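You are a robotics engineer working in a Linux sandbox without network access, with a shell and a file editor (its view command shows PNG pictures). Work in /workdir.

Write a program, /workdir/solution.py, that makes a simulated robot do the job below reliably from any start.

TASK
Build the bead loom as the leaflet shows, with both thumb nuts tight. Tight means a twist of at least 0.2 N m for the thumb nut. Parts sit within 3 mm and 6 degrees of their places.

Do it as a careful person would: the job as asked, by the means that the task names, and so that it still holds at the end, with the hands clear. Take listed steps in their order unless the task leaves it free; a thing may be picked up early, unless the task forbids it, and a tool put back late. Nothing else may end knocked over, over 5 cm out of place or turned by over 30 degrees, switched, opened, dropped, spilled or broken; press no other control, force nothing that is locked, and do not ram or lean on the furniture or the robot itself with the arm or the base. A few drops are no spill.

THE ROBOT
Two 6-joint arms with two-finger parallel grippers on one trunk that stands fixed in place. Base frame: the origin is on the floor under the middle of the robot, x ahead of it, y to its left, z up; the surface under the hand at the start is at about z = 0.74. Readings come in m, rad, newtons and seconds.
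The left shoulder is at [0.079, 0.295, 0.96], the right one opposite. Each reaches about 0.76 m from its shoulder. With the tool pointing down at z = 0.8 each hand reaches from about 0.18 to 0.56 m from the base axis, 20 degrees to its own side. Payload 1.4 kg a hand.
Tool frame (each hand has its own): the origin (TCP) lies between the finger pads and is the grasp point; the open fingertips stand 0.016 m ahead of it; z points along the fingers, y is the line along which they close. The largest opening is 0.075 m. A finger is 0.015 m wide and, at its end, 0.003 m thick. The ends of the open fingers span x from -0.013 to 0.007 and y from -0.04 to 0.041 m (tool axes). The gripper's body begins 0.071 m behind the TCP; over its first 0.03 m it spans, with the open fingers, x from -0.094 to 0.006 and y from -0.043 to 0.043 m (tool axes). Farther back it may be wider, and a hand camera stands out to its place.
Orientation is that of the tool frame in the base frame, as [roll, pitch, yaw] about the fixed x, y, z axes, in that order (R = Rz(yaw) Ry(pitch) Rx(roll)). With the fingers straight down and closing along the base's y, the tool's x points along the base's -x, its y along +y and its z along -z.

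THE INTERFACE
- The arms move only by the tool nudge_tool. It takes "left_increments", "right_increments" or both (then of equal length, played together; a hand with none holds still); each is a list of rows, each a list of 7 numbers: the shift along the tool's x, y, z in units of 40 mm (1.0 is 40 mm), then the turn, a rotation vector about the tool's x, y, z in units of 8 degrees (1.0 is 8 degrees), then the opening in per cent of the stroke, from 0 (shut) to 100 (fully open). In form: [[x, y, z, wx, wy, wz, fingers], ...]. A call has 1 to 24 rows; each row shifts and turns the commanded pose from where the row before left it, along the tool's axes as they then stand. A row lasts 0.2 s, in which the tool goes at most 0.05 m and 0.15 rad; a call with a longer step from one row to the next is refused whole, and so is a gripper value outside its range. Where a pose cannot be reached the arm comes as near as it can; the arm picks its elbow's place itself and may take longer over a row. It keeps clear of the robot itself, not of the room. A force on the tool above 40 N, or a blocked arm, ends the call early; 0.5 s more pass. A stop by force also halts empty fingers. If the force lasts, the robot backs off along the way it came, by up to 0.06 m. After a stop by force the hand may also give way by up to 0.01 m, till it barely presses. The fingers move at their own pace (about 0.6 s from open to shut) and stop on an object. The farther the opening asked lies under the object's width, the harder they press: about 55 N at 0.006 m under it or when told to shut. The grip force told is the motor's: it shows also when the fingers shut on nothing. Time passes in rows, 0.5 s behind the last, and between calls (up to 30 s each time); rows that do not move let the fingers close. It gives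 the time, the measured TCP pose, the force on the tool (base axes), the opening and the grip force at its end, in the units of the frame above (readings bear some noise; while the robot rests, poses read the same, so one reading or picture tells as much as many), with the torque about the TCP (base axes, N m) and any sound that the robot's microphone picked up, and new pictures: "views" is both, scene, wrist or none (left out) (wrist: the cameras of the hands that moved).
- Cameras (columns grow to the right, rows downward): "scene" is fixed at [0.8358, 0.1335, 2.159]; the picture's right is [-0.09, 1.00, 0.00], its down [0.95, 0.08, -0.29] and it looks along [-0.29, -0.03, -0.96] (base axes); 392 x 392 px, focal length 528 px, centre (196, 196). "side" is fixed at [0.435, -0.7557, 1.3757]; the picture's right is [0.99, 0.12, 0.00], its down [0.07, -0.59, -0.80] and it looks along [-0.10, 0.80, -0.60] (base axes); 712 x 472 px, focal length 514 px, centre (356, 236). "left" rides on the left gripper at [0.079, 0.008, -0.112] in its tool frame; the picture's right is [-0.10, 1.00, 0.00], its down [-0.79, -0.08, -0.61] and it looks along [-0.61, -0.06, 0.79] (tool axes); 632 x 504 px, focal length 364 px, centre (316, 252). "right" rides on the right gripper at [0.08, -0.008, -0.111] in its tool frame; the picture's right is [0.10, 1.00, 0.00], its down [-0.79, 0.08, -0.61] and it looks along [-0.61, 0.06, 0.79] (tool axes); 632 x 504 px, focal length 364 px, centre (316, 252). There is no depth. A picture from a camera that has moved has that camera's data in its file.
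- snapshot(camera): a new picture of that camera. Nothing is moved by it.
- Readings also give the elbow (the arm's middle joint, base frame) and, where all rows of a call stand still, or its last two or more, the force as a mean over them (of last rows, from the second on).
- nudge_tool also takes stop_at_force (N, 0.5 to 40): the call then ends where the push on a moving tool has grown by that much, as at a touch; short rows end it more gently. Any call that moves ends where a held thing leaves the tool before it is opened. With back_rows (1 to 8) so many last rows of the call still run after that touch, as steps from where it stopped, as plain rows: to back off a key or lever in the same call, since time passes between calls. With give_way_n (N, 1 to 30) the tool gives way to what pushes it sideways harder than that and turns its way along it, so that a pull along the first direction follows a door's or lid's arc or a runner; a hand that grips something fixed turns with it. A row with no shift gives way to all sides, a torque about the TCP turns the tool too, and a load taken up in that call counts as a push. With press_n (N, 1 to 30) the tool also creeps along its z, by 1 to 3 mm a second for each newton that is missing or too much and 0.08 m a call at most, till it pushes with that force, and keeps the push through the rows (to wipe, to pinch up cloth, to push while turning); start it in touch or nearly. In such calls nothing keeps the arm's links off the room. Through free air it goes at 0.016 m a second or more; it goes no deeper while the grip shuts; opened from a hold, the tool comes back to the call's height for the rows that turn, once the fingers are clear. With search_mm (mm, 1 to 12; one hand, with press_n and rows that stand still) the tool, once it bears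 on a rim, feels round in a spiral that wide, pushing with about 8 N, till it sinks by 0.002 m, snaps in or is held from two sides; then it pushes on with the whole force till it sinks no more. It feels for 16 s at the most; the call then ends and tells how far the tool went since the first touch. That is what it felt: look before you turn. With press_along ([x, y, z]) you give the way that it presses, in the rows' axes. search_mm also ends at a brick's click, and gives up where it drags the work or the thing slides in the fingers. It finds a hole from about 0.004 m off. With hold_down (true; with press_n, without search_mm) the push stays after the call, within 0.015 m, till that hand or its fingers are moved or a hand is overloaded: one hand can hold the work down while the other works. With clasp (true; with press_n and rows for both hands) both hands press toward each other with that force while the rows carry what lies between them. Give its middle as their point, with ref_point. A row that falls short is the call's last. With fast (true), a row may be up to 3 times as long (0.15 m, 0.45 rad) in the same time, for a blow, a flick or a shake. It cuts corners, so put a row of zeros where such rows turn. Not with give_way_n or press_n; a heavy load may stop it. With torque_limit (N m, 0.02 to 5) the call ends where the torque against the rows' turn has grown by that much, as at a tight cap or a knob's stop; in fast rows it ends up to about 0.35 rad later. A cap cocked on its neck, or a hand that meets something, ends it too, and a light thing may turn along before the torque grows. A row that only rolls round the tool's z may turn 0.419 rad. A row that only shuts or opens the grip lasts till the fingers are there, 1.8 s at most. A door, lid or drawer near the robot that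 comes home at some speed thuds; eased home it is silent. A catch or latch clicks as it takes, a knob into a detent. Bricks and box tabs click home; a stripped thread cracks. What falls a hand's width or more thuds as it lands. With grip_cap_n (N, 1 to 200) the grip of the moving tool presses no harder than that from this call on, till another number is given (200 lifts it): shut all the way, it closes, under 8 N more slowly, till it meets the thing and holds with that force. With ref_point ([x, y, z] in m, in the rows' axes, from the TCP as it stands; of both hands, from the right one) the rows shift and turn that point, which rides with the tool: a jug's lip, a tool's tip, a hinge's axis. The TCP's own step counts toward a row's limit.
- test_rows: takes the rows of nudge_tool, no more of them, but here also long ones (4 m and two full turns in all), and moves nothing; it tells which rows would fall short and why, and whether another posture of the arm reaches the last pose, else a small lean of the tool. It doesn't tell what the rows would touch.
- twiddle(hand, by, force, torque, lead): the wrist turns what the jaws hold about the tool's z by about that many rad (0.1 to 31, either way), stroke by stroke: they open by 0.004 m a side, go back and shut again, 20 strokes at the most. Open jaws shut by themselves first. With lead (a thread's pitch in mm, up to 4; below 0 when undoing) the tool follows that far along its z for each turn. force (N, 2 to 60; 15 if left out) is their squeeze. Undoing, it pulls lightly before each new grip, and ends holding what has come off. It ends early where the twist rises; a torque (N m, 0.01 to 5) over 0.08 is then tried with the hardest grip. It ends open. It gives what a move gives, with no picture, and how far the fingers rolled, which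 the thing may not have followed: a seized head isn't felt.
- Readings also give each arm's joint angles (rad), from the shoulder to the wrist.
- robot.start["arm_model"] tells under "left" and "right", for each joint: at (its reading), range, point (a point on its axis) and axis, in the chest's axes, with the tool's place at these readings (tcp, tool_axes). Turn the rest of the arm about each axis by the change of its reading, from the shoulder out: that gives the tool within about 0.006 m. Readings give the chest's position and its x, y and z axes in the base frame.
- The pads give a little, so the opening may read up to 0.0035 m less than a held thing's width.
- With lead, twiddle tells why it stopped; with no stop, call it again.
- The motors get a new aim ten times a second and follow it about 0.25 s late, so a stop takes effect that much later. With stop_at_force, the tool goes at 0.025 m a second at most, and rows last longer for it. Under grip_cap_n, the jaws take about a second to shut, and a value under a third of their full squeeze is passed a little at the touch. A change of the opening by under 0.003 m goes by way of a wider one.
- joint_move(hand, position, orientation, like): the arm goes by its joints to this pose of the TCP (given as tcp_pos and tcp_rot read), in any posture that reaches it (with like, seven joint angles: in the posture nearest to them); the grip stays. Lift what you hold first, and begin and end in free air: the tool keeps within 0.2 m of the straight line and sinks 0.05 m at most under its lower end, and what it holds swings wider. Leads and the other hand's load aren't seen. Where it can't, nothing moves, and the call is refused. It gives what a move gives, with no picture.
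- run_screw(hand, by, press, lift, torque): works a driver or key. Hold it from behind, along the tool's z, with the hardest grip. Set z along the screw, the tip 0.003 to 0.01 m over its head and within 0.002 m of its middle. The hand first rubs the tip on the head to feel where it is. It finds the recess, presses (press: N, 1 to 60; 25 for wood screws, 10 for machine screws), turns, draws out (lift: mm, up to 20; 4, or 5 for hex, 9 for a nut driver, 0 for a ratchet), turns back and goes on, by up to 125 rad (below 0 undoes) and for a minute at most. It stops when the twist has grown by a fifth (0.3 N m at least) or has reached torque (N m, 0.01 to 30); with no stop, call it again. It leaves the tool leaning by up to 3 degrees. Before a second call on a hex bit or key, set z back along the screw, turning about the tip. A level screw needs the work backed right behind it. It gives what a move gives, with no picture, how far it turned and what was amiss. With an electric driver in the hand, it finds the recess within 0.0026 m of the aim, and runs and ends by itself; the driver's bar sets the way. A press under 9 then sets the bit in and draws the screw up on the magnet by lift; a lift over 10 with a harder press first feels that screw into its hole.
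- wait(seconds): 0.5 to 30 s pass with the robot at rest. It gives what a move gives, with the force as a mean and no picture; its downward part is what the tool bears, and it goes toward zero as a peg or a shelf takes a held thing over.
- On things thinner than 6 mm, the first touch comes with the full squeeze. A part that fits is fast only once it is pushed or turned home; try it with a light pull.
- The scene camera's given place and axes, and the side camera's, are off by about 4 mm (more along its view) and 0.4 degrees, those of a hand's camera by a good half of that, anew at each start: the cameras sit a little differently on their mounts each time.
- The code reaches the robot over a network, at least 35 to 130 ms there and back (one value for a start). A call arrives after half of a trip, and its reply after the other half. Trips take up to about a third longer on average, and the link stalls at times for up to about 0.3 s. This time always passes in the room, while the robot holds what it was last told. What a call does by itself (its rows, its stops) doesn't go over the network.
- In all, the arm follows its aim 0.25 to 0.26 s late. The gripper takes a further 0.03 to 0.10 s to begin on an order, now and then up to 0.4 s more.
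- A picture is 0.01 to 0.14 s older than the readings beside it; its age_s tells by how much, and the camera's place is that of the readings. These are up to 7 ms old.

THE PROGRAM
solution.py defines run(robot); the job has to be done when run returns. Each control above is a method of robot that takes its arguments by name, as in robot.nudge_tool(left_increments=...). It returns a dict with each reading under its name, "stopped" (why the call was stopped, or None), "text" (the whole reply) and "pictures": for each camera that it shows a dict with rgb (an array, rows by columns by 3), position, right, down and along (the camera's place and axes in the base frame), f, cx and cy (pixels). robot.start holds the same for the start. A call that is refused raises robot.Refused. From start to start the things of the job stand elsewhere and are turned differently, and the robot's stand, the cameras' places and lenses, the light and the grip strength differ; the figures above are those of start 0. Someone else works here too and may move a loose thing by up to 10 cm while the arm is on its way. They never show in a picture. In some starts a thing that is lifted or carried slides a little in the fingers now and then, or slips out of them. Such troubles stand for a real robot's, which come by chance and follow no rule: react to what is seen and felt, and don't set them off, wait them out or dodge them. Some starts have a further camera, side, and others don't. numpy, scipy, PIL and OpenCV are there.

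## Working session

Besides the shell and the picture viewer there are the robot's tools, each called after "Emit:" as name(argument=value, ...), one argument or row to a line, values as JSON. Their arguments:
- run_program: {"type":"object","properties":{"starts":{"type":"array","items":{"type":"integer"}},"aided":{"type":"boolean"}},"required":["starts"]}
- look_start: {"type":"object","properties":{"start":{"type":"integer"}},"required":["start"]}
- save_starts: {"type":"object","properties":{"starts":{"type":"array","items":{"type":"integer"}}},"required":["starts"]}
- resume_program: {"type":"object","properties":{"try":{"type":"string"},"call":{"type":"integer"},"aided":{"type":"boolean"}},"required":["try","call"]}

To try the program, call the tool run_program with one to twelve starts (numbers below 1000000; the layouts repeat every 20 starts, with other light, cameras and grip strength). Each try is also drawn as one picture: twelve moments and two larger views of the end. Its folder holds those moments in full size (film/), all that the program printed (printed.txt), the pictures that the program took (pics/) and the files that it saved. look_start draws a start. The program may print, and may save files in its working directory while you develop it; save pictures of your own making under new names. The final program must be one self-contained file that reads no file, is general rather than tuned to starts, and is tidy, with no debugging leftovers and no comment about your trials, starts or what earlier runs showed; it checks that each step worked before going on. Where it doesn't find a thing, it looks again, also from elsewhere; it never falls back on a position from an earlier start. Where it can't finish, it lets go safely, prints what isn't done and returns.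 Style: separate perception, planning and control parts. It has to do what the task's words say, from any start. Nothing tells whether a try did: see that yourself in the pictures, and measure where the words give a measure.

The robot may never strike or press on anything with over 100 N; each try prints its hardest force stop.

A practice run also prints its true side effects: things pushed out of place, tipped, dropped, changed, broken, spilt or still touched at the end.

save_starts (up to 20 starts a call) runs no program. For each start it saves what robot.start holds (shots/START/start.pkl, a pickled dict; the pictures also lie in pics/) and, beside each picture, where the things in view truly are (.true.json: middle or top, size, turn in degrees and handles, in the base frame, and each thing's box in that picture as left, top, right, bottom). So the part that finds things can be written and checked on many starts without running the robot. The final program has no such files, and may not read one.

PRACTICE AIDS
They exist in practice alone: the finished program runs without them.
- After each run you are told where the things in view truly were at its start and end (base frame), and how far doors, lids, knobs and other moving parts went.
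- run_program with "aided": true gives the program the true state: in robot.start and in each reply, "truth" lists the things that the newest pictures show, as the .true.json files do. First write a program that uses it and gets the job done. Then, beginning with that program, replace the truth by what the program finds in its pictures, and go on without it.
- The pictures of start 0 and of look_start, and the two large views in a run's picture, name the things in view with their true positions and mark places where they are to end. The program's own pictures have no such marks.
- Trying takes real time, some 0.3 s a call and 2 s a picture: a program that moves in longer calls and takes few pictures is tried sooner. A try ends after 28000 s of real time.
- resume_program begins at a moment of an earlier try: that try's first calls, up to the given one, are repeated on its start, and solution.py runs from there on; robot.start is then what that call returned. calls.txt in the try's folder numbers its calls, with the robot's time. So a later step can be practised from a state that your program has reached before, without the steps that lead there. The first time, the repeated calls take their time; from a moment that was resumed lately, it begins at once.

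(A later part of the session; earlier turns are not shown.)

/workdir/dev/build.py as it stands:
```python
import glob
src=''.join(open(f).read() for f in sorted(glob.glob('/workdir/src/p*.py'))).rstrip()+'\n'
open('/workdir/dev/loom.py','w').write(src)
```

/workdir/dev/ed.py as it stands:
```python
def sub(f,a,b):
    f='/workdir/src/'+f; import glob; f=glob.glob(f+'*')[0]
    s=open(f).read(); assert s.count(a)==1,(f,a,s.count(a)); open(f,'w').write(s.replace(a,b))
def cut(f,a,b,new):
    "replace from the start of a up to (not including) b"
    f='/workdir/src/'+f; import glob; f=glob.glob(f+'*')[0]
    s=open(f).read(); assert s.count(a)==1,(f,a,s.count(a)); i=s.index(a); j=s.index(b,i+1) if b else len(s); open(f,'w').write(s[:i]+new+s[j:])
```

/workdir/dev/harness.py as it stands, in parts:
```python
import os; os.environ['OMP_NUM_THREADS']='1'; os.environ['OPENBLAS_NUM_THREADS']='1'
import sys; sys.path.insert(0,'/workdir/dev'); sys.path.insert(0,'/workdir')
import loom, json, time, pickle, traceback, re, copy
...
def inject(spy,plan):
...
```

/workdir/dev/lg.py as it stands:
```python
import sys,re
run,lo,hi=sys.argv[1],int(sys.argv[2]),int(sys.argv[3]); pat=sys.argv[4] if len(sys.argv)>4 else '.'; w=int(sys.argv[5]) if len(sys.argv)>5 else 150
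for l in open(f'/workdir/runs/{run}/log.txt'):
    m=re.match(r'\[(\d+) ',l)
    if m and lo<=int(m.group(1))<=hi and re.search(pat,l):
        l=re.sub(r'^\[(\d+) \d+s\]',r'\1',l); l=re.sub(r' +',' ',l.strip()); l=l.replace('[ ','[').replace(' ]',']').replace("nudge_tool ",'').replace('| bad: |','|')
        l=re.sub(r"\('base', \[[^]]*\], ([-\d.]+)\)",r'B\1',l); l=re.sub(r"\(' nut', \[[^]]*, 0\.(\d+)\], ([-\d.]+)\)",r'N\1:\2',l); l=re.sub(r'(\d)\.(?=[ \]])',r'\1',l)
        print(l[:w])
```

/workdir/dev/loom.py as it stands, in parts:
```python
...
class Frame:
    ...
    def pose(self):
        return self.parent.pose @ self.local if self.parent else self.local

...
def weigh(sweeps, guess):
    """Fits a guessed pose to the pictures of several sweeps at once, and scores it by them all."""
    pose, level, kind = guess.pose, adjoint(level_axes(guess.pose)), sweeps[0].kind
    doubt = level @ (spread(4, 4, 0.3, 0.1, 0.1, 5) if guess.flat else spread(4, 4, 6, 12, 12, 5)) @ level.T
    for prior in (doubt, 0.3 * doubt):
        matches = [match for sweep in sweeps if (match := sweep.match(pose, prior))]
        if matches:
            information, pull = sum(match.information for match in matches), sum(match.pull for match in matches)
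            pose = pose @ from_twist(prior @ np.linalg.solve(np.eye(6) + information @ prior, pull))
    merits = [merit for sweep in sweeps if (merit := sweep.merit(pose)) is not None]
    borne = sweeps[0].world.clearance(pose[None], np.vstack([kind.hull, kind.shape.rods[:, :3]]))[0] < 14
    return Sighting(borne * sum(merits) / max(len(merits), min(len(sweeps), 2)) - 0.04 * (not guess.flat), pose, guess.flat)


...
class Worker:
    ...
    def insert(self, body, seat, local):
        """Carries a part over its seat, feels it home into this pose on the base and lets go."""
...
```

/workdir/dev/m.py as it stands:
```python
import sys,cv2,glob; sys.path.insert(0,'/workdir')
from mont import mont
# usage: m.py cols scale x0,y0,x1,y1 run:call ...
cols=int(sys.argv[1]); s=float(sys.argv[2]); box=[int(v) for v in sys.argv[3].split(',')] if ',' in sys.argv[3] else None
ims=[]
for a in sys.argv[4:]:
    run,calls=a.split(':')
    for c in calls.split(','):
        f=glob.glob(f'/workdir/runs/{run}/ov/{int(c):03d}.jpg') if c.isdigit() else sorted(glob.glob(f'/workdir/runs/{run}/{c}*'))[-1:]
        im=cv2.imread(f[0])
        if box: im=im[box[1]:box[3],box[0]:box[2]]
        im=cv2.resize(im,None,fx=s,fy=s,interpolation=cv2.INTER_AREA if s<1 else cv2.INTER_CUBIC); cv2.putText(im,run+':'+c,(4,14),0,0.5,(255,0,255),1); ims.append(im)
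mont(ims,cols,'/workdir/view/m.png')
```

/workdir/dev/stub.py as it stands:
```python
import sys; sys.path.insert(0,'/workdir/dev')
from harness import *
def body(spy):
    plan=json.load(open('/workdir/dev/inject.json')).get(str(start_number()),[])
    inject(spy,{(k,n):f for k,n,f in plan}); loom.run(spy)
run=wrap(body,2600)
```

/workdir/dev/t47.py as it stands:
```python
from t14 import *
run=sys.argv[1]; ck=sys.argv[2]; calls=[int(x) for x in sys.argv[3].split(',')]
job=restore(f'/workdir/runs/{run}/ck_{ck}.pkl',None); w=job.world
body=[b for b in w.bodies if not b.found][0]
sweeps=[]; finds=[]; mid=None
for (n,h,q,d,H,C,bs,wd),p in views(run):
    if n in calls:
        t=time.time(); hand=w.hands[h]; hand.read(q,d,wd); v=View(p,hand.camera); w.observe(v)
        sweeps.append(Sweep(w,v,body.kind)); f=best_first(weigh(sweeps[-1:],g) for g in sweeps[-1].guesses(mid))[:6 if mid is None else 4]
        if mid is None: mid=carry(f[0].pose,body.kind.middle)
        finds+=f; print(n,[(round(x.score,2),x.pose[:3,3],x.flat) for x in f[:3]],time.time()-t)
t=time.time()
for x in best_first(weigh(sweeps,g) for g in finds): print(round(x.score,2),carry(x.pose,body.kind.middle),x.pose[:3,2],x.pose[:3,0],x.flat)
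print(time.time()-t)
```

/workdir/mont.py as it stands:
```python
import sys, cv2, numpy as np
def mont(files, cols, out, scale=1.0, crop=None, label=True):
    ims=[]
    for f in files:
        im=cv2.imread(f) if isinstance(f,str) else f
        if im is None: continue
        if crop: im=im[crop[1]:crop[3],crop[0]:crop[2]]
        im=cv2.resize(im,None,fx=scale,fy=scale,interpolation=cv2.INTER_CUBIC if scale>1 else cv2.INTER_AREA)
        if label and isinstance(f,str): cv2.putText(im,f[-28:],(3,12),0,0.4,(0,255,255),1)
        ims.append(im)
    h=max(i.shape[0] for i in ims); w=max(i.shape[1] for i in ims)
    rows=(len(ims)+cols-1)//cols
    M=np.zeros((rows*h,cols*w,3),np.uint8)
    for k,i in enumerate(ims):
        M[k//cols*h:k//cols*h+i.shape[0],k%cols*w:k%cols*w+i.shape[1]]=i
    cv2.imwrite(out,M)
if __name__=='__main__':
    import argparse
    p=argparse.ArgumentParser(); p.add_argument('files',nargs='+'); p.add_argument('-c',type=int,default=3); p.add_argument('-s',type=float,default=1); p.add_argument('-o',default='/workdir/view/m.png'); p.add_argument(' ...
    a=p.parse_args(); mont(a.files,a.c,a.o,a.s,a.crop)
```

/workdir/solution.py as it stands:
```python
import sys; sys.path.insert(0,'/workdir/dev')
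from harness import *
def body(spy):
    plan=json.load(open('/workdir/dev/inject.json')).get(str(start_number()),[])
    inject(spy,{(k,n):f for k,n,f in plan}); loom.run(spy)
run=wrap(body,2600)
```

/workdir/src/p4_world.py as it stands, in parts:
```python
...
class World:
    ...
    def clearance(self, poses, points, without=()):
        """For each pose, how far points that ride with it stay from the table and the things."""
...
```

```bash
cd /workdir; cat > /tmp/e1.py <<'E'
import sys; sys.path.insert(0,'/workdir/dev')
from ed import *
cut('p5','    borne = sweeps[0].world',None,'''    gap = sweeps[0].world.clearance(pose[None], np.vstack([kind.shape.edges[:, 0], kind.shape.rods[:, :3]]))[0]
    possible = gap > -2 if guess.flat else gap < 14
    score = possible * sum(merits) / max(len(merits), min(len(sweeps), 2))
    return Sighting(score - 0.04 * (not guess.flat), pose, guess.flat)


''')
E
python /tmp/e1.py && cd dev && python t47.py 026_start116 399 400,401; grep -n -A6 -E 'LOST (nut|bar|cheek)' ../runs/023_start25/log.txt | cut -c1-150 | head -70
```

```text
400 [(np.float64(0.6), array([489.7, 346.3, 754.5]), np.False_), (np.float64(0.6), array([490.4, 346.3, 753.1]), np.False_), (np.float64(0.6), array([488.3, 346.3, 756.9]), np.False_)] 2.953065872192383
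401 [(np.float64(0.73), array([490.2, 348.4, 753.1]), np.False_), (np.float64(0.71), array([489.3, 347.5, 754.6]), np.False_), (np.float64(0.7), array([488.5, 346.3, 756.5]), np.False_)] 0.7778775691986084
0.63 [488.6 346.3 756.3] [-0.  0.  1.] [-1. -0. -0.] False
0.63 [488.7 346.3 756.5] [-0. -0.  1.] [1. 0. 0.] False
0.62 [488.6 346.2 756.8] [-0.  0.  1.] [-1.  -0.1 -0. ] False
0.62 [488.7 346.2 756.9] [-0.  0.  1.] [1.  0.1 0. ] False
0.62 [488.7 346.4 756.4] [-0. -0.  1.] [-1. -0. -0.] False
0.62 [488.6 346.2 756.8] [-0.  0.  1.] [1. 0. 0.] False
0.62 [488.8 346.3 756.8] [-0. -0.  1.] [-1.  -0.1 -0. ] False
0.62 [488.4 346.3 756.8] [-0.  0.  1.] [1. 0. 0.] False
0.62 [488.6 346.3 756.9] [-0. -0.  1.] [1. 0. 0.] False
0.61 [488.6 346.2 756.9] [-0. -0.  1.] [1. 0. 0.] False
0.6126213073730469
38:[33 85s] LOST cheek [ 379.1 -101.9  833.1]
39-[37 99s]    see r  | bad:  | hand [ 0.6  0.4 -0.6]
40-[37 99s] found cheek [294.4 -87.6 746.8] 31.85
41-[37 99s] SWEEP cheek 10.2s [271.2 -67.3 746.9] z [-0.5  0.8  0. ] x [ 0.8  0.5 -0. ] [([0.393, 0.358, 0.785], -23.0, 0), ([0.374, 0.314, 0.785], -2
42-[38 113s]    see r cheek 0.81/244 | bad:  | hand [ 0.4 -0.3  0.1]
43-[38 113s] plan cheek left 0.60 8 30
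44-[42 128s]    see l stand - cheek 0.78/265 | bad:  | hand [ 0.5  0.4 -0.5]
--
332:[219 566s] LOST cheek [572.8 -99.1 772.5]
333-[223 574s]    see r  | bad:  | hand [-0.4 -1.3 -1.3]
334-[223 574s] SWEEP cheek 10.3s - [([0.393, 0.358, 0.785], -23.0, 0), ([0.47, 0.131, 0.787], 95.0, 0), ([0.412, -0.43, 0.746], -180.0, 90), ([0.56, 0
335-[227 597s]    see l  | bad:  | hand [-0.8  0.   0.1]
336-[227 597s] SWEEP cheek 10.0s - [([0.393, 0.358, 0.785], -23.0, 0), ([0.47, 0.131, 0.787], 95.0, 0), ([0.412, -0.43, 0.746], -180.0, 90), ([0.56, 0
337-[231 621s]    see r  | bad:  | hand [-0.2  1.  -0.1]
338-[231 621s] SWEEP cheek 7.6s - [([0.393, 0.358, 0.785], -23.0, 0), ([0.47, 0.131, 0.787], 95.0, 0), ([0.412, -0.43, 0.746], -180.0, 90), ([0.56, 0.
--
363:[249 745s] LOST cheek [ 402.1 -399.2  745.7]
364-[249 745s] TROUBLE the cheek is not where it was
365-[254 754s]    see r  | bad:  | hand [ 0.3  0.4 -0.3]
366-[254 754s] found cheek [ 491.  -406.   746.3] 178.50
367-[254 754s] SWEEP cheek 7.2s [ 499.1 -435.8  746.3] z [-0. -1.  0.] x [-1.  0.  0.] [([0.393, 0.358, 0.785], -23.0, 0), ([0.47, 0.131, 0.787], 95.0
368-[255 765s]    see r cheek 0.83/318 | bad:  | hand [ 0.5  0.1 -0.1]
369-[255 765s] plan cheek right 2.27 8 30
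--
475:[347 957s] LOST bar [525.5 -72.1 877.8]
476-[350 969s]    see l  | bad:  | hand [0.3 0.8 0.1]
477-[350 969s] SWEEP bar 1.9s - [([0.519, 0.101, 0.775], 95.0, 0), ([0.509, -0.032, 0.763], 93.0, 180)]
478-[353 983s]    see r  | bad:  | hand [0.5 0.1 0.1]
479-[353 983s] SWEEP bar 1.9s [504.7 -29.5 764. ] z [0. 0. 1.] x [ 1.   0.1 -0. ] [([0.519, 0.101, 0.775], 95.0, 0), ([0.509, -0.032, 0.763], 93.0, 18
480-[356 996s]    see l bar 0.72/168 | bad:  | hand [ 0.1  0.5 -0.1]
481-[356 996s] plan bar right 6.07 8 22
--
606:[476 1294s] LOST nut [323.3 203.8 871.8]
607-[479 1307s]    see l  | bad:  | hand [0.2 0.6 0.4]
608-[479 1307s] SWEEP nut 1.1s [319.8 204.7 756.6] z [ 0.3 -0.1 -0.9] x [0.9 0.  0.3] [([0.328, 0.201, 0.747], -144.0, 0), ([0.517, 0.102, 0.787], 63.
609-[480 1311s]    see l nut 0.88/45 | bad:  | hand [-0.4 -0.4 -0.1]
610-[480 1311s] plan nut left 2.58 8 26
611-[481 1317s]    see l nut 0.82/76 | bad:  | hand [ 1.4 -0.3  0.2]
612-[482 1320s]    see l nut 0.80/76 | bad:  | hand [ 0.4  0.4 -0.4]
```

```bash
cd /workdir; python dev/build.py; python - <<'E'
import json,random
random.seed(1); d={}
for s in range(200,240):
    r=lambda: round(random.choice([random.uniform(.15,.35),random.uniform(.15,.35),random.uniform(.35,.75)]),2)
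    d[s]=[['cheek',random.choice([1,2,3,4]),r()],['bar',random.choice([1,2]),r()],['nut',random.choice([1,2]),r()],['roller',random.choice([1,2]),r()],['reed',random.choice([1,2]),r()],[random.choice(['teal spool','red spool']),1,r()]]
json.dump(d,open('dev/inject.json','w'))
E
sed -i 's/2600/3200/' dev/stub.py; cp dev/stub.py solution.py; cat dev/sm.py
```

```text
import sys,re,glob
# one line per step: calls, seconds, aims, wiggles, troubles
for run in sorted(sum((glob.glob(f'/workdir/runs/{a}*') for a in sys.argv[1:]),[])):
    out=[];aims=wig=0;t0=0;tr=[];plan='';tw=''
    for l in open(run+'/log.txt'):
        m=re.match(r'\[(\d+) (\d+)s\] +(\S+) ?(.*)',l)
        if not m: continue
        n,t,k,rest=int(m[1]),int(m[2]),m[3],m[4]
        if k=='aim': aims+=1
        elif k=='wiggle': wig+=1
        elif k=='plan': plan=rest.split()[0][:3]+rest.split()[-4][0].upper()
        elif k=='step': tw=' T'+rest.split()[1].split('.')[0]+'/'+rest.split()[2][:3]
        elif k in('TROUBLE','LOST'): tr.append(f'<{n}:{"LOST " if k=="LOST" else ""}{rest.replace("the ","").replace("stopped in row","row")[:42].strip()}>')
        elif k=='done': out.append(f'{plan}@{n} {t-t0}s a{aims}'+(f' w{wig}' if wig else '')+tw+''.join(tr)); aims=wig=0;t0=t;tr=[];tw=''
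    print(run.split('/')[-1],' | '.join(out),'||',plan,''.join(tr[:4]),f'end {n} {t}s')
```

Emit:
run_program(
  starts=[200,201,202,203,204,205],
  aided=true,
)

```text
start 200: the program ran to its end; ended at 464 s after 118 calls; force stops 0; side effects: none; picture: runs/027_start200/film.png
truly, at the start (base frame, m): loom base middle [0.484, 0.113, 0.766], turned -87.0 degrees; loom cheek middle [0.34, 0.316, 0.785], turned -28.0 degrees; loom cheek middle [0.318, 0.274, 0.785], turned -28.0 degrees; warp roller middle [0.477, 0.393, 0.76], turned -68.0 degrees; spring reed middle [0.496, 0.348, 0.76], turned -67.0 degrees; clamp bar middle [0.398, 0.493, 0.745], turned -55.0 degrees; teal thread spool middle [0.328, -0.241, 0.758], turned -130.0 degrees; loom cheek middle [0.388, -0.114, 0.785], turned -26.0 degrees; loom cheek middle [0.367, -0.157, 0.785], turned -26.0 degrees; warp roller middle [0.54, -0.146, 0.76], turned -113.0 degrees; spring reed middle [0.521, -0.191, 0.76], turned -113.0 degrees; clamp bar middle [0.444, -0.33, 0.745], turned 99.0 degrees; red thread spool middle [0.515, 0.507, 0.758], turned 176.0 degrees; thumb nut middle [0.593, 0.283, 0.747], turned -158.0 degrees; thumb nut middle [0.351, 0.13, 0.747], turned -156.0 degrees; cheek stand middle [0.337, 0.291, 0.748], turned -28.0 degrees
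truly, at the end (base frame, m): loom base middle [0.484, 0.113, 0.766], turned -87.0 degrees; loom cheek middle [0.433, 0.227, 0.787], turned 93.0 degrees; loom cheek middle [0.297, 0.222, 0.755], turned -29.0 degrees; warp roller middle [0.477, 0.393, 0.76], turned -68.0 degrees; spring reed middle [0.496, 0.348, 0.76], turned -67.0 degrees; clamp bar middle [0.398, 0.493, 0.745], turned -55.0 degrees; teal thread spool middle [0.328, -0.241, 0.758], turned -130.0 degrees; loom cheek middle [0.523, 0.231, 0.787], turned 93.0 degrees; loom cheek middle [0.535, 0.0, 0.787], turned -87.0 degrees; warp roller middle [0.54, -0.146, 0.76], turned -113.0 degrees; spring reed middle [0.521, -0.191, 0.76], turned -113.0 degrees; clamp bar middle [0.444, -0.33, 0.745], turned 99.0 degrees; red thread spool middle [0.515, 0.507, 0.758], turned 176.0 degrees; thumb nut middle [0.593, 0.283, 0.747], turned -158.0 degrees; thumb nut middle [0.351, 0.13, 0.747], turned -156.0 degrees; cheek stand middle [0.337, 0.291, 0.748], turned -28.0 degrees
Setback: the part left the hand.
Setback: the cheek cannot be brought to its place.
Setback: the cheek cannot be brought to its place.
Setback: the cheek cannot be brought to its place.
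Setback: the cheek cannot be brought to its place.
Setback: the cheek cannot be brought to its place.
Setback: the cheek cannot be brought to its place.
Setback: the cheek cannot be brought to its place.
Setback: the cheek cannot be brought to its place.
Setback: the cheek cannot be brought to its place.
Setback: the cheek cannot be brought to its place.
Not done: cheek, bar, bar, nut, nut, roller, roller, reed, reed, teal spool, red spool

start 201: the program ran to its end; ended at 1304 s after 514 calls; force stops 0; side effects: none; picture: runs/027_start201/film.png
truly, at the start (base frame, m): loom base middle [0.455, 0.099, 0.766], turned -93.0 degrees; loom cheek middle [0.352, 0.404, 0.785], turned -21.0 degrees; loom cheek middle [0.334, 0.359, 0.785], turned -21.0 degrees; warp roller middle [0.507, 0.401, 0.76], turned -114.0 degrees; spring reed middle [0.488, 0.356, 0.76], turned -114.0 degrees; clamp bar middle [0.412, 0.504, 0.745], turned 83.0 degrees; teal thread spool middle [0.599, 0.04, 0.758], turned -59.0 degrees; loom cheek middle [0.334, -0.142, 0.785], turned -15.0 degrees; loom cheek middle [0.322, -0.188, 0.785], turned -15.0 degrees; warp roller middle [0.503, -0.144, 0.76], turned -93.0 degrees; spring reed middle [0.5, -0.192, 0.76], turned -93.0 degrees; clamp bar middle [0.349, -0.313, 0.745], turned 175.0 degrees; red thread spool middle [0.591, 0.254, 0.758], turned -4.0 degrees; thumb nut middle [0.62, 0.171, 0.747], turned 67.0 degrees; thumb nut middle [0.549, -0.325, 0.747], turned 90.0 degrees; cheek stand middle [0.351, 0.378, 0.748], turned -21.0 degrees
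truly, at the end (base frame, m): loom base middle [0.453, 0.1, 0.766], turned -95.0 degrees; loom cheek middle [0.398, -0.011, 0.787], turned -95.0 degrees; loom cheek middle [0.507, 0.212, 0.787], turned 85.0 degrees; warp roller middle [0.464, 0.245, 0.792], turned -95.0 degrees; spring reed middle [0.462, 0.21, 0.819], turned -95.0 degrees; clamp bar middle [0.459, 0.181, 0.775], turned 85.0 degrees; teal thread spool middle [0.454, 0.124, 0.776], turned -52.0 degrees; loom cheek middle [0.418, 0.219, 0.787], turned 85.0 degrees; loom cheek middle [0.488, -0.019, 0.787], turned -95.0 degrees; warp roller middle [0.44, -0.045, 0.792], turned -95.0 degrees; spring reed middle [0.444, -0.009, 0.819], turned -95.0 degrees; clamp bar middle [0.446, 0.019, 0.775], turned -94.0 degrees; red thread spool middle [0.45, 0.076, 0.776], turned -69.0 degrees; thumb nut middle [0.46, 0.182, 0.787], turned -18.0 degrees; thumb nut middle [0.446, 0.018, 0.787], turned 93.0 degrees; cheek stand middle [0.352, 0.379, 0.748], turned -21.0 degrees
Setback: the part left the hand.
Setback: the part left the hand.
Setback: the part left the hand.
Setback: the part left the hand.
Setback: the part left the hand.
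Setback: the part left the hand.
The loom is built and both nuts are tight.

start 202: the program ran to its end; ended at 1529 s after 597 calls; force stops 0; side effects: none; picture: runs/027_start202/film.png
truly, at the start (base frame, m): loom base middle [0.56, -0.043, 0.766], turned 5.0 degrees; loom cheek middle [0.485, 0.21, 0.785], turned -28.0 degrees; loom cheek middle [0.462, 0.168, 0.785], turned -28.0 degrees; warp roller middle [0.535, 0.343, 0.76], turned -113.0 degrees; spring reed middle [0.516, 0.298, 0.76], turned -113.0 degrees; clamp bar middle [0.37, 0.298, 0.745], turned 8.0 degrees; teal thread spool middle [0.363, -0.225, 0.758], turned 133.0 degrees; loom cheek middle [0.466, -0.208, 0.785], turned 0.0 degrees; loom cheek middle [0.466, -0.256, 0.785], turned 0.0 degrees; warp roller middle [0.647, -0.214, 0.76], turned -77.0 degrees; spring reed middle [0.657, -0.261, 0.76], turned -77.0 degrees; clamp bar middle [0.542, -0.292, 0.745], turned 1.0 degrees; red thread spool middle [0.639, 0.169, 0.758], turned 124.0 degrees; thumb nut middle [0.426, 0.339, 0.747], turned 163.0 degrees; thumb nut middle [0.469, -0.158, 0.747], turned 91.0 degrees; cheek stand middle [0.475, -0.232, 0.748], turned 0.0 degrees
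truly, at the end (base frame, m): loom base middle [0.482, -0.012, 0.766], turned 44.0 degrees; loom cheek middle [0.368, -0.059, 0.787], turned -136.0 degrees; loom cheek middle [0.535, 0.101, 0.787], turned 44.0 degrees; warp roller middle [0.587, 0.09, 0.792], turned -136.0 degrees; spring reed middle [0.562, 0.064, 0.819], turned -136.0 degrees; clamp bar middle [0.541, 0.045, 0.775], turned 43.0 degrees; teal thread spool middle [0.5, 0.005, 0.776], turned 134.0 degrees; loom cheek middle [0.598, 0.036, 0.787], turned 44.0 degrees; loom cheek middle [0.43, -0.124, 0.787], turned -136.0 degrees; warp roller middle [0.378, -0.113, 0.792], turned -136.0 degrees; spring reed middle [0.404, -0.089, 0.819], turned -137.0 degrees; clamp bar middle [0.424, -0.068, 0.775], turned 43.0 degrees; red thread spool middle [0.465, -0.028, 0.776], turned 93.0 degrees; thumb nut middle [0.542, 0.045, 0.787], turned 68.0 degrees; thumb nut middle [0.423, -0.068, 0.787], turned 143.0 degrees; cheek stand middle [0.454, -0.233, 0.748], turned 18.0 degrees
Setback: stopped in row 13 (right hand): the held thing left the tool; the commanded pose is now the measured one.
Setback: the base has moved.
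Setback: the part left the hand.
Setback: the bar is not where it was.
Setback: the part left the hand.
Setback: the part left the hand.
Setback: the part left the hand.
Setback: the part left the hand.
Setback: the part left the hand.
The loom is built and both nuts are tight.

start 203: the program ran to its end; ended at 807 s after 162 calls; force stops 0; side effects: loom cheek01 on the floor; picture: runs/027_start203/film.png
truly, at the start (base frame, m): loom base middle [0.515, 0.041, 0.766], turned -90.0 degrees; loom cheek middle [0.432, 0.337, 0.785], turned -10.0 degrees; loom cheek middle [0.424, 0.289, 0.785], turned -10.0 degrees; warp roller middle [0.621, 0.316, 0.76], turned -93.0 degrees; spring reed middle [0.619, 0.268, 0.76], turned -93.0 degrees; clamp bar middle [0.473, 0.463, 0.745], turned 150.0 degrees; teal thread spool middle [0.519, -0.406, 0.758], turned 138.0 degrees; loom cheek middle [0.403, -0.196, 0.785], turned 31.0 degrees; loom cheek middle [0.427, -0.237, 0.785], turned 31.0 degrees; warp roller middle [0.567, -0.237, 0.76], turned -64.0 degrees; spring reed middle [0.588, -0.281, 0.76], turned -64.0 degrees; clamp bar middle [0.385, -0.366, 0.745], turned -164.0 degrees; red thread spool middle [0.714, 0.409, 0.758], turned 160.0 degrees; thumb nut middle [0.319, 0.356, 0.747], turned 161.0 degrees; thumb nut middle [0.653, -0.077, 0.747], turned -160.0 degrees; cheek stand middle [0.437, 0.311, 0.748], turned -10.0 degrees
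truly, at the end (base frame, m): loom base middle [0.515, 0.041, 0.766], turned -90.0 degrees; loom cheek middle [0.47, 0.157, 0.787], turned 90.0 degrees; warp roller middle [0.621, 0.316, 0.76], turned -93.0 degrees; spring reed middle [0.619, 0.268, 0.76], turned -93.0 degrees; clamp bar middle [0.473, 0.463, 0.745], turned 150.0 degrees; teal thread spool middle [0.519, -0.406, 0.758], turned 138.0 degrees; loom cheek middle [0.56, 0.157, 0.787], turned 90.0 degrees; loom cheek middle [0.427, -0.237, 0.785], turned 31.0 degrees; warp roller middle [0.567, -0.237, 0.76], turned -64.0 degrees; spring reed middle [0.588, -0.281, 0.76], turned -64.0 degrees; clamp bar middle [0.385, -0.366, 0.745], turned -164.0 degrees; red thread spool middle [0.714, 0.409, 0.758], turned 160.0 degrees; thumb nut middle [0.319, 0.356, 0.747], turned 161.0 degrees; thumb nut middle [0.653, -0.077, 0.747], turned -160.0 degrees; cheek stand middle [0.437, 0.311, 0.748], turned -10.0 degrees; cheek stand middle [0.423, -0.212, 0.748], turned 31.0 degrees
Setback: the part left the hand.
Setback: the cheek cannot be brought to its place.
Setback: the cheek cannot be brought to its place.
Setback: the cheek cannot be brought to its place.
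Setback: the cheek cannot be brought to its place.
Setback: the cheek cannot be brought to its place.
Setback: the cheek cannot be brought to its place.
Setback: the cheek cannot be brought to its place.
Setback: the cheek cannot be brought to its place.
Setback: the cheek cannot be brought to its place.
Not done: cheek, cheek, bar, bar, nut, nut, roller, roller, reed, reed, teal spool, red spool

start 204: the program ran to its end; ended at 1294 s after 522 calls; force stops 0; side effects: none; picture: runs/027_start204/film.png
truly, at the start (base frame, m): loom base middle [0.471, 0.048, 0.766], turned -85.0 degrees; loom cheek middle [0.326, 0.337, 0.785], turned -3.0 degrees; loom cheek middle [0.324, 0.289, 0.785], turned -3.0 degrees; warp roller middle [0.541, 0.323, 0.76], turned -86.0 degrees; spring reed middle [0.544, 0.275, 0.76], turned -86.0 degrees; clamp bar middle [0.528, 0.401, 0.745], turned 75.0 degrees; teal thread spool middle [0.416, -0.388, 0.758], turned -78.0 degrees; loom cheek middle [0.388, -0.171, 0.785], turned -3.0 degrees; loom cheek middle [0.385, -0.219, 0.785], turned -3.0 degrees; warp roller middle [0.595, -0.204, 0.76], turned -92.0 degrees; spring reed middle [0.593, -0.253, 0.76], turned -92.0 degrees; clamp bar middle [0.46, -0.295, 0.745], turned 99.0 degrees; red thread spool middle [0.306, 0.152, 0.758], turned 0.0 degrees; thumb nut middle [0.583, 0.0, 0.747], turned 54.0 degrees; thumb nut middle [0.346, -0.298, 0.747], turned -3.0 degrees; cheek stand middle [0.334, 0.313, 0.748], turned -3.0 degrees
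truly, at the end (base frame, m): loom base middle [0.47, 0.048, 0.766], turned -86.0 degrees; loom cheek middle [0.416, 0.16, 0.787], turned 94.0 degrees; loom cheek middle [0.506, 0.167, 0.787], turned 94.0 degrees; warp roller middle [0.459, 0.193, 0.792], turned -86.0 degrees; spring reed middle [0.46, 0.157, 0.819], turned 95.0 degrees; clamp bar middle [0.463, 0.129, 0.775], turned 94.0 degrees; teal thread spool middle [0.467, 0.072, 0.776], turned -28.0 degrees; loom cheek middle [0.433, -0.071, 0.787], turned -86.0 degrees; loom cheek middle [0.523, -0.064, 0.787], turned -86.0 degrees; warp roller middle [0.48, -0.098, 0.792], turned -86.0 degrees; spring reed middle [0.476, -0.062, 0.819], turned -86.0 degrees; clamp bar middle [0.475, -0.034, 0.775], turned 94.0 degrees; red thread spool middle [0.472, 0.024, 0.776], turned -63.0 degrees; thumb nut middle [0.464, 0.13, 0.787], turned 21.0 degrees; thumb nut middle [0.476, -0.034, 0.787], turned -21.0 degrees; cheek stand middle [0.334, 0.313, 0.748], turned -2.0 degrees
Setback: the part left the hand.
Setback: the bar has moved.
Setback: the part left the hand.
Setback: the part left the hand.
Setback: the part left the hand.
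Setback: the part left the hand.
Setback: the part left the hand.
The loom is built and both nuts are tight.

start 205: the program ran to its end; ended at 1373 s after 555 calls; force stops 0; side effects: none; picture: runs/027_start205/film.png
truly, at the start (base frame, m): loom base middle [0.525, 0.019, 0.766], turned 95.0 degrees; loom cheek middle [0.393, 0.358, 0.785], turned -23.0 degrees; loom cheek middle [0.374, 0.314, 0.785], turned -23.0 degrees; warp roller middle [0.626, 0.311, 0.76], turned -107.0 degrees; spring reed middle [0.612, 0.265, 0.76], turned -107.0 degrees; clamp bar middle [0.654, 0.426, 0.745], turned 82.0 degrees; teal thread spool middle [0.632, -0.392, 0.758], turned 124.0 degrees; loom cheek middle [0.321, -0.148, 0.785], turned 6.0 degrees; loom cheek middle [0.326, -0.196, 0.785], turned 6.0 degrees; warp roller middle [0.454, -0.249, 0.76], turned -57.0 degrees; spring reed middle [0.48, -0.29, 0.76], turned -57.0 degrees; clamp bar middle [0.304, -0.422, 0.745], turned 167.0 degrees; red thread spool middle [0.296, 0.444, 0.758], turned -53.0 degrees; thumb nut middle [0.313, 0.207, 0.747], turned -142.0 degrees; thumb nut middle [0.405, -0.087, 0.747], turned 80.0 degrees; cheek stand middle [0.392, 0.333, 0.748], turned -23.0 degrees
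truly, at the end (base frame, m): loom base middle [0.523, 0.019, 0.766], turned 95.0 degrees; loom cheek middle [0.487, -0.1, 0.787], turned -85.0 degrees; loom cheek middle [0.576, -0.092, 0.787], turned -85.0 degrees; warp roller middle [0.511, 0.165, 0.792], turned -85.0 degrees; spring reed middle [0.513, 0.129, 0.819], turned -85.0 degrees; clamp bar middle [0.516, 0.101, 0.775], turned 95.0 degrees; teal thread spool middle [0.52, 0.043, 0.776], turned 175.0 degrees; loom cheek middle [0.558, 0.139, 0.787], turned 95.0 degrees; loom cheek middle [0.469, 0.131, 0.787], turned 94.0 degrees; warp roller middle [0.534, -0.126, 0.792], turned 95.0 degrees; spring reed middle [0.531, -0.09, 0.819], turned 95.0 degrees; clamp bar middle [0.529, -0.062, 0.775], turned -85.0 degrees; red thread spool middle [0.525, -0.004, 0.776], turned -141.0 degrees; thumb nut middle [0.516, 0.101, 0.787], turned -140.0 degrees; thumb nut middle [0.529, -0.062, 0.787], turned 21.0 degrees; cheek stand middle [0.392, 0.332, 0.748], turned -24.0 degrees
Setback: the part left the hand.
Setback: the part left the hand.
Setback: the part left the hand.
Setback: the part left the hand.
Setback: the part left the hand.
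Setback: the part left the hand.
The loom is built and both nuts are tight.
```

```bash
cd /workdir; python dev/sm.py 027; grep -E 'INJECT|SWEEP|sweep|swept|LOST|TROUBLE' runs/027_start203/log.txt | cut -c1-200 | head -24;  grep -E 'INJECT|SWEEP|sweep|swept|LOST|TROUBLE' runs/027_start200/log.txt | cut -c1-200 | head -12
```

```text
027_start200 cheL@39 114s a3 w1 | cheL@70 98s a4<52:part left hand><52:LOST cheek [343.3 270.2 863.6]> | cheR@90 41s a3 || cheR <90:LOST cheek [327.7 240.  760.2]><90:cheek cannot be brought to its place><98:LOST cheek [327.5 240.1 761. ]><98:cheek cannot be brought to its place> end 118 464s
027_start201 cheL@52 182s a5<32:part left hand><32:LOST cheek [479.3 241.4 844.1]> | cheL@69 36s a3 | cheR@89 42s a4 | cheL@108 40s a3 | barL@138 68s a3<120:part left hand><120:LOST bar [417.7 500.6 868.7]> | barR@158 43s a4 | nutL@256 263s a9 T61/0.0<173:part left hand><173:LOST nut [619.  170.5 870.4]> | nutR@341 242s a7 T58/0.0 | rolL@376 81s a5<353:part left hand><353:LOST roller [502.5 385.2 882.7]> | rolR@394 37s a3 | reeL@413 38s a4 | reeR@453 90s a6 w1<426:part left hand><426:LOST reed [ 495.9 -192.6  855.1]> | teaL@494 98s a4<468:part left hand><468:LOST teal spool [505.9  95.6 830.7]> | redL@513 39s a3 || redL  end 514 1304s
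027_start202 cheL@78 217s a13<30:row 13 (right hand): held thing left tool;><34:base has moved> | cheL@95 33s a2 | cheR@118 56s a5 w1 | cheL@152 100s a3 w1<130:part left hand><130:LOST cheek [499.5 201.2 841. ]> | barL@176 56s a2 w1<156:LOST bar [376.8 281.9 740.1]><156:bar is not where it was> | barR@217 105s a6 w2<193:part left hand><193:LOST bar [ 441.3 -105.   872.5]> | nutL@322 282s a5 T58/0.0 | nutR@421 275s a7 T60/0.0<337:part left hand><337:LOST nut [ 472.3 -162.1  876.1]> | rolL@443 49s a6 | rolR@477 79s a5<456:part left hand><456:LOST roller [ 627.6 -205.3  880.7]> | reeL@497 43s a5 | reeR@533 78s a8<513:part left hand><513:LOST reed [ 644.5 -248.7  875.3]> | teaR@567 78s a4<545:part left hand><545:LOST teal spool [ 428.7 -168.8  864.4]> | redL@596 72s a3 || redL  end 597 1529s
027_start203 cheL@37 105s a3 | cheL@54 38s a2 || cheR <68:part left hand><68:LOST cheek [445.3 287.4 887.5]><124:LOST cheek [ 439.2 -232.2  755.9]><124:cheek cannot be brought to its place> end 162 807s
027_start204 cheL@38 116s a3 | cheL@68 91s a3<50:part left hand><50:LOST cheek [347.4 325.  813.6]> | cheR@91 53s a6 w1 | cheR@108 36s a2 w1 | barL@147 80s a4<111:bar has moved><126:part left hand><126:LOST bar [532.6 382.6 870.1]> | barR@169 49s a6 w1 | nutL@253 228s a7 T58/0.0 | nutR@351 262s a7 T58/-0.<266:part left hand><266:LOST nut [ 345.8 -299.9  828.7]> | rolL@389 83s a7<367:part left hand><367:LOST roller [540.9 321.3 884.3]> | rolR@410 42s a6 | reeL@445 80s a6<424:part left hand><424:LOST reed [544.5 265.7 880.4]> | reeR@462 35s a3 | teaR@479 34s a2 | redL@521 100s a6 w1<494:part left hand><494:LOST red spool [309.7 145.1 824.7]> || redL  end 522 1294s
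027_start205 cheL@37 105s a3 | cheL@54 34s a4 | cheR@78 51s a7 | cheL@113 90s a4 w1<91:part left hand><91:LOST cheek [503.7 218.6 887.9]> | barL@148 69s a6<129:part left hand><129:LOST bar [637.6 420.1 886.9]> | barR@171 58s a3 w3 | nutL@276 284s a5 w1 T55/0.0<186:part left hand><186:LOST nut [406.4 -87.3 813.1]><270:LOST rest [625.9 298.8 740.2]> | nutR@390 303s a5 w1 T55/0.0 | rolL@410 42s a4 | rolR@442 73s a3<422:part left hand><422:LOST roller [ 523.8 -146.2  884.8]> | reeL@460 39s a4 | reeR@494 86s a4<472:part left hand><472:LOST reed [ 503.  -246.1  880.5]> | teaR@512 35s a3 | redL@554 99s a5<526:part left hand><526:LOST red spool [314.5 440.9 852.7]> || redL  end 555 1373s
[68 174s] INJECT cheek [445.3 287.4 887.5]
[68 174s] TROUBLE the part left the hand
[68 174s] LOST cheek [445.3 287.4 887.5]
[71 186s] sweep cheek 0.31 [417.6 273.6 766.5]
[71 186s]    swept 14.4s False [([0.47, 0.157, 0.787], 90.0, 0), ([0.56, 0.157, 0.787], 90.0, 0)]
[72 205s] sweep cheek 0.47 [221.2 134.2 740. ]
[72 205s]    swept 12.2s False [([0.47, 0.157, 0.787], 90.0, 0), ([0.56, 0.157, 0.787], 90.0, 0)]
[74 226s] sweep cheek 0.40 [240.2 527.2 760.1]
[74 226s]    swept 11.2s False [([0.47, 0.157, 0.787], 90.0, 0), ([0.56, 0.157, 0.787], 90.0, 0)]
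[75 243s] sweep cheek 0.37 [454.2 287.5 761. ]
[75 243s]    swept 5.5s False [([0.47, 0.157, 0.787], 90.0, 0), ([0.56, 0.157, 0.787], 90.0, 0)]
[77 251s] sweep cheek 0.26 [538.4 331.6 789.5]
[77 251s]    swept 5.4s False [([0.47, 0.157, 0.787], 90.0, 0), ([0.56, 0.157, 0.787], 90.0, 0)]
[78 261s] sweep cheek 0.42 [304.7 319.1 740. ]
[78 261s]    swept 3.9s False [([0.47, 0.157, 0.787], 90.0, 0), ([0.56, 0.157, 0.787], 90.0, 0)]
[79 269s] sweep cheek 0.29 [559.2 278.6 765.1]
[79 269s]    swept 4.6s False [([0.47, 0.157, 0.787], 90.0, 0), ([0.56, 0.157, 0.787], 90.0, 0)]
[80 276s] sweep cheek 0.14 [344.1 -70.8 745.9]
[80 276s]    swept 3.7s False [([0.47, 0.157, 0.787], 90.0, 0), ([0.56, 0.157, 0.787], 90.0, 0)]
[81 283s] sweep cheek 0.38 [513.2 401.7 739.2]
[81 283s]    swept 3.8s False [([0.47, 0.157, 0.787], 90.0, 0), ([0.56, 0.157, 0.787], 90.0, 0)]
[84 295s] sweep cheek 0.32 [ 500.  -140.3  767.7]
[84 295s]    swept 4.0s False [([0.47, 0.157, 0.787], 90.0, 0), ([0.56, 0.157, 0.787], 90.0, 0)]
[85 300s] sweep cheek 0.33 [ 488.6 -141.7  749.3]
[52 139s] INJECT cheek [343.3 270.2 863.6]
[52 139s] TROUBLE the part left the hand
[52 139s] LOST cheek [343.3 270.2 863.6]
[54 146s] sweep cheek 0.84 [328.1 239.8 759.6]
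[55 175s] SWEEP cheek 0.83 [305.8 219.3 754.2] [-0.5 -0.8 -0.2] [ 0.9 -0.5  0. ] False 2
[55 175s]    swept 30.3s True [([0.34, 0.316, 0.785], -28.0, 0), ([0.297, 0.222, 0.755], -29.0, 102), ([0.523, 0.231, 0.787], 93.0, 0)]
[90 253s] LOST cheek [327.7 240.  760.2]
[90 253s] TROUBLE the cheek cannot be brought to its place
[97 269s] sweep cheek 0.84 [327.5 240.  760.5]
[98 283s] SWEEP cheek 0.83 [305.4 219.5 754.7] [-0.5 -0.8 -0.2] [ 0.9 -0.5 -0. ] False 2
[98 283s]    swept 12.5s True [([0.433, 0.227, 0.787], 93.0, 0), ([0.297, 0.222, 0.755], -29.0, 102), ([0.523, 0.231, 0.787], 93.0, 0)]
[98 283s] LOST cheek [327.5 240.1 761. ]
```

```bash
cd /workdir; python dev/m.py 2 0.8 - 027_start200:54,55 027_start203:66,71; python dev/lg.py 027_start203 56 72 . 160; grep -n -i -E 'thud|sound' runs/027_start203/log.txt | head -5
```

```text
58 see r stand - cheek 0.90/96 | hand [-1.4 -0.8 -0]
59 see r stand - cheek 0.89/149 | hand [0.2 0.4 0.3]
59 aim [0.8 1.3 1.6] 0.43
60 see r stand - cheek 0.89/152 | hand [-0.1 -0.2 -0]
60 aim [0.5 0.1 0.8] 0.19
61 see r stand 0.91/46 cheek 0.90/179 | hand [-0.1 -0.8 -0.2]
61 at grasp [0.5 0.9 0.6]
64 see r cheek 0.90/170 | hand [0.1 0.4 0.3]
64 in hand [-0.3 -1.2 -1.3 -0.3 0.1 -0.1] 28.70
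67 !! | heard: thud, thud
68 INJECT cheek [445.3 287.4 887.5]
68 TROUBLE the part left the hand
68 LOST cheek [445.3 287.4 887.5]
71 see l | hand [0.6 0.4 0.3]
71 sweep cheek 0.31 [417.6 273.6 766.5]
71 swept 14.4s False [([0.47, 0.157, 0.787], 90.0, 0), ([0.56, 0.157, 0.787], 90.0, 0)]
72 see l | hand [0.1 0.6 0]
72 sweep cheek 0.47 [221.2 134.2 740]
72 swept 12.2s False [([0.47, 0.157, 0.787], 90.0, 0), ([0.56, 0.157, 0.787], 90.0, 0)]
75:[67 173s] !! nudge_tool | heard: thud, thudTraceback (most recent call last):
  File "/workdir/dev/m.py", line 10, in <module>
    im=cv2.imread(f[0])
                  ~^^^
IndexError: list index out of range
```

View /workdir/view/m.png

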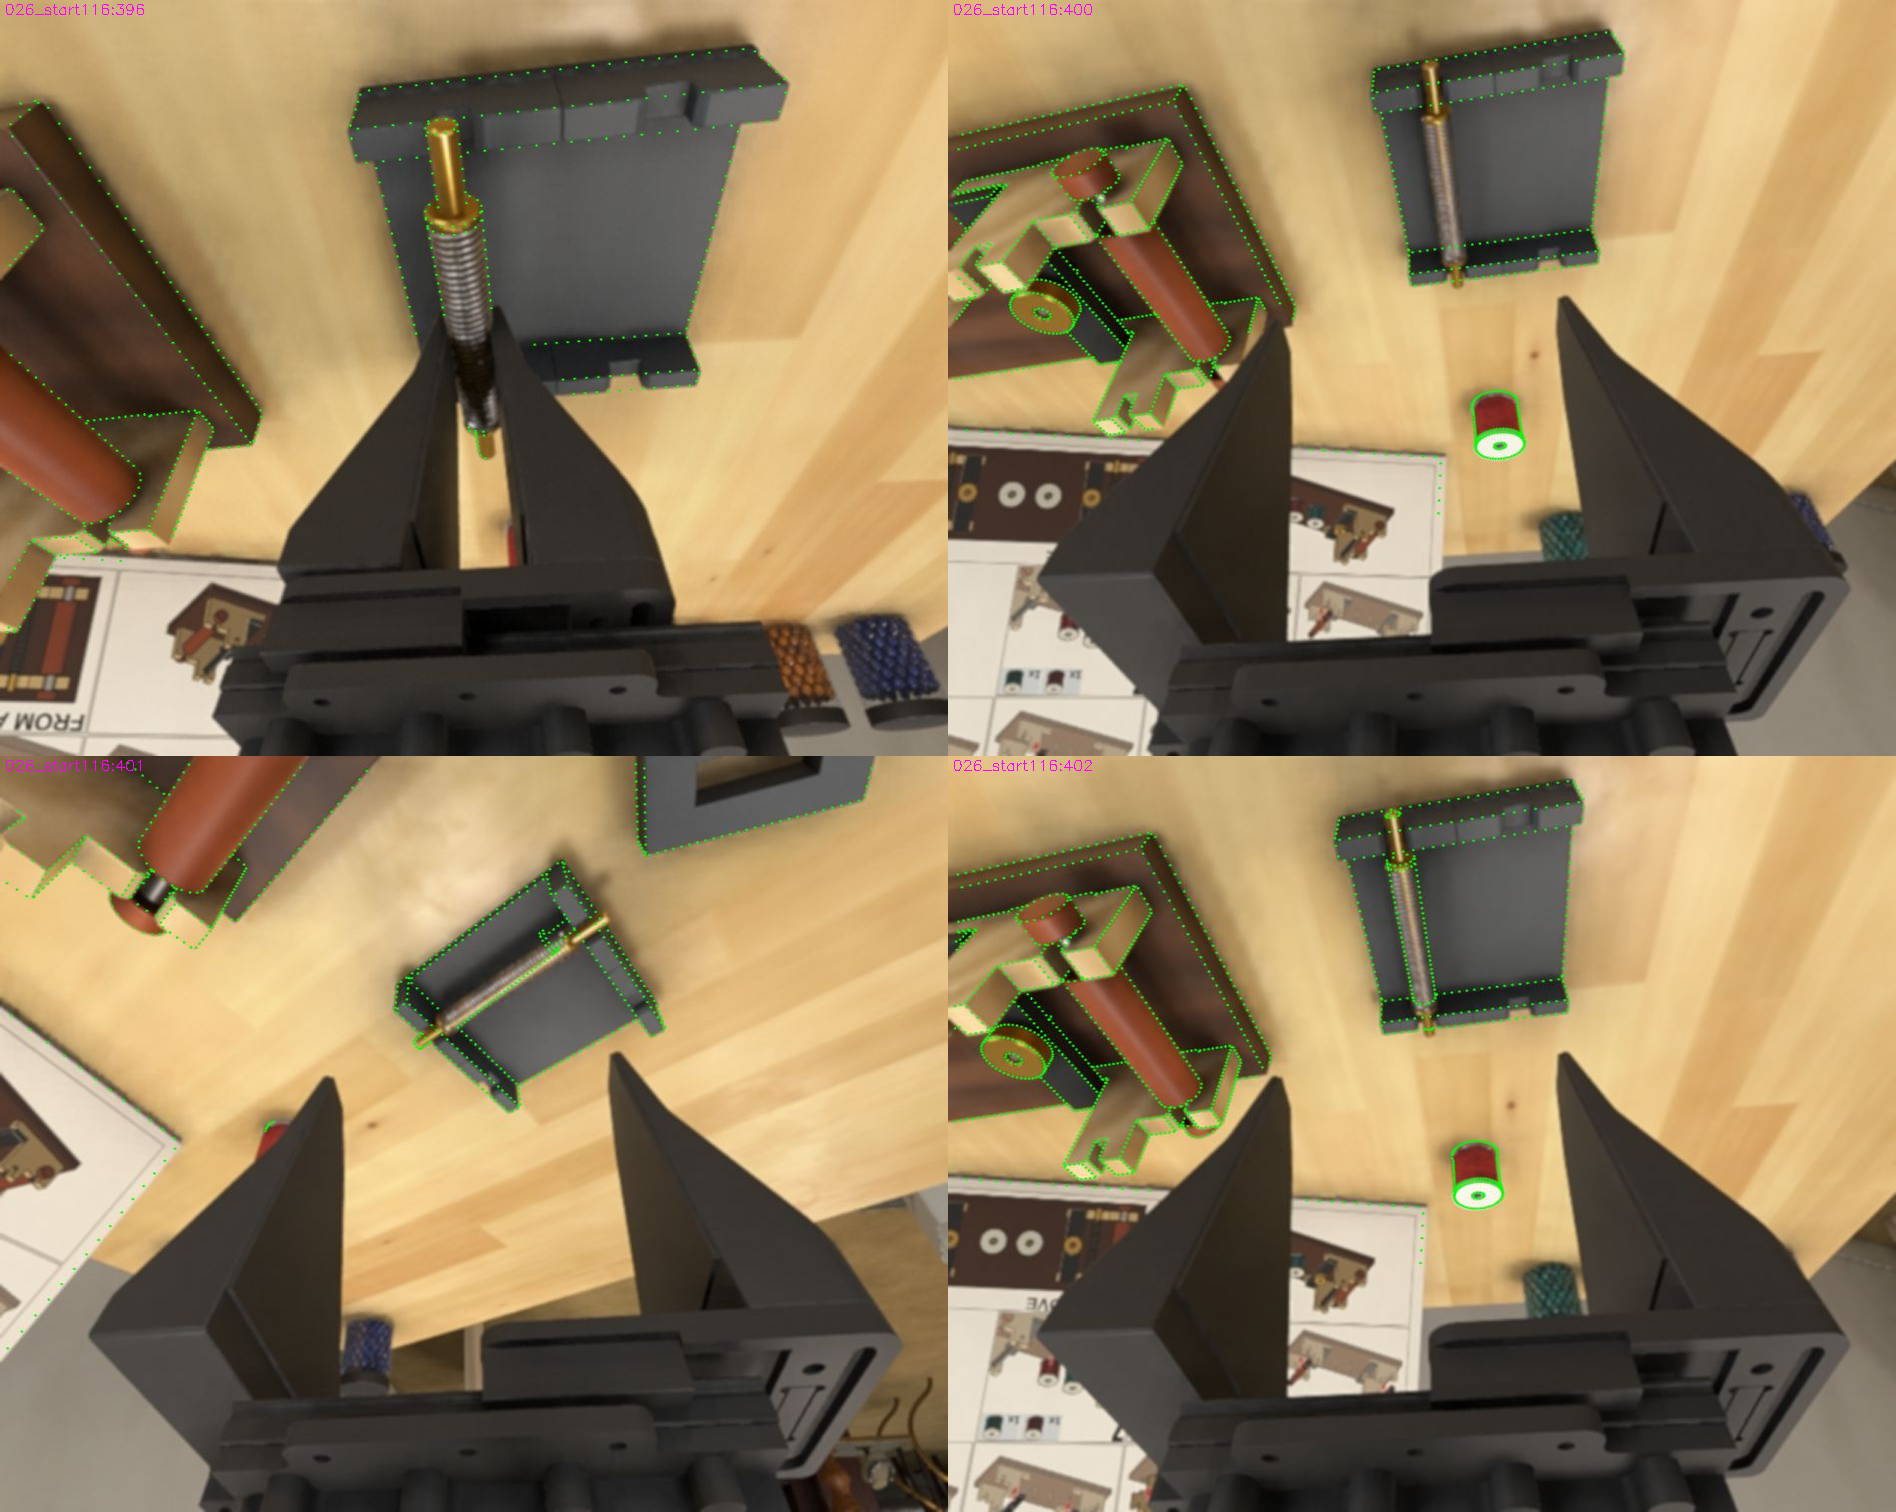

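```bash
cd /workdir; ls runs/027_start203/film; python dev/m.py 2 0.6 - 027_start200:54,55 027_start203:64,71 && echo ok; grep -E 'SWEEP|sweep|swept|LOST|TROUBLE|found' runs/027_start203/log.txt | cut -c1-200 | tail -52 | grep -v swept | head -24
```

```text
00_0s.png
01_21s.png
02_61s.png
03_89s.png
04_115s.png
05_164s.png
06_223s.png
07_343s.png
08_431s.png
09_531s.png
10_757s.png
11_807s.png
ok
[112 468s] sweep cheek 0.34 [603.5 346.3 751.4]
[113 478s] sweep cheek 0.40 [310.9  -6.5 748.4]
[116 491s] sweep cheek 0.36 [266.4 526.4 740. ]
[117 499s] sweep cheek 0.61 [ 259.8 -100.1  760.9]
[122 524s] SWEEP cheek 0.18 [ 260.3 -100.8  782.1] [ 0.1 -0.3  1. ] [ 0.2 -0.9 -0.3] False 3
[124 531s] LOST cheek [ 439.2 -232.2  755.9]
[124 531s] TROUBLE the cheek cannot be brought to its place
[125 536s] sweep cheek 0.82 [ 439.2 -231.9  755.8]
[127 557s] SWEEP cheek 0.81 [ 431.5 -236.5  785.1] [-0.  0.  1.] [0.9 0.5 0. ] False 3
[127 557s] LOST cheek [ 439.3 -232.   755.6]
[127 557s] TROUBLE the cheek cannot be brought to its place
[130 570s] sweep cheek 0.85 [ 439.1 -231.8  755.9]
[132 593s] SWEEP cheek 0.83 [ 431.4 -236.5  785. ] [-0.  0.  1.] [0.9 0.5 0. ] False 3
[132 593s] LOST cheek [ 439.2 -231.9  755.5]
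[132 593s] TROUBLE the cheek cannot be brought to its place
[134 604s] sweep cheek 0.83 [ 438.9 -231.7  756. ]
[137 627s] SWEEP cheek 0.83 [ 431.3 -236.4  785. ] [-0.  0.  1.] [0.9 0.5 0. ] False 3
[137 627s] LOST cheek [ 439.1 -231.9  755.5]
[137 627s] TROUBLE the cheek cannot be brought to its place
[139 639s] sweep cheek 0.84 [ 439.1 -231.6  755.7]
[141 661s] SWEEP cheek 0.84 [ 431.4 -236.4  784.9] [-0. -0.  1.] [0.9 0.5 0. ] False 3
[141 661s] LOST cheek [ 439.2 -231.8  755.4]
[141 661s] TROUBLE the cheek cannot be brought to its place
[143 672s] sweep cheek 0.83 [ 439.  -231.8  755.6]
```

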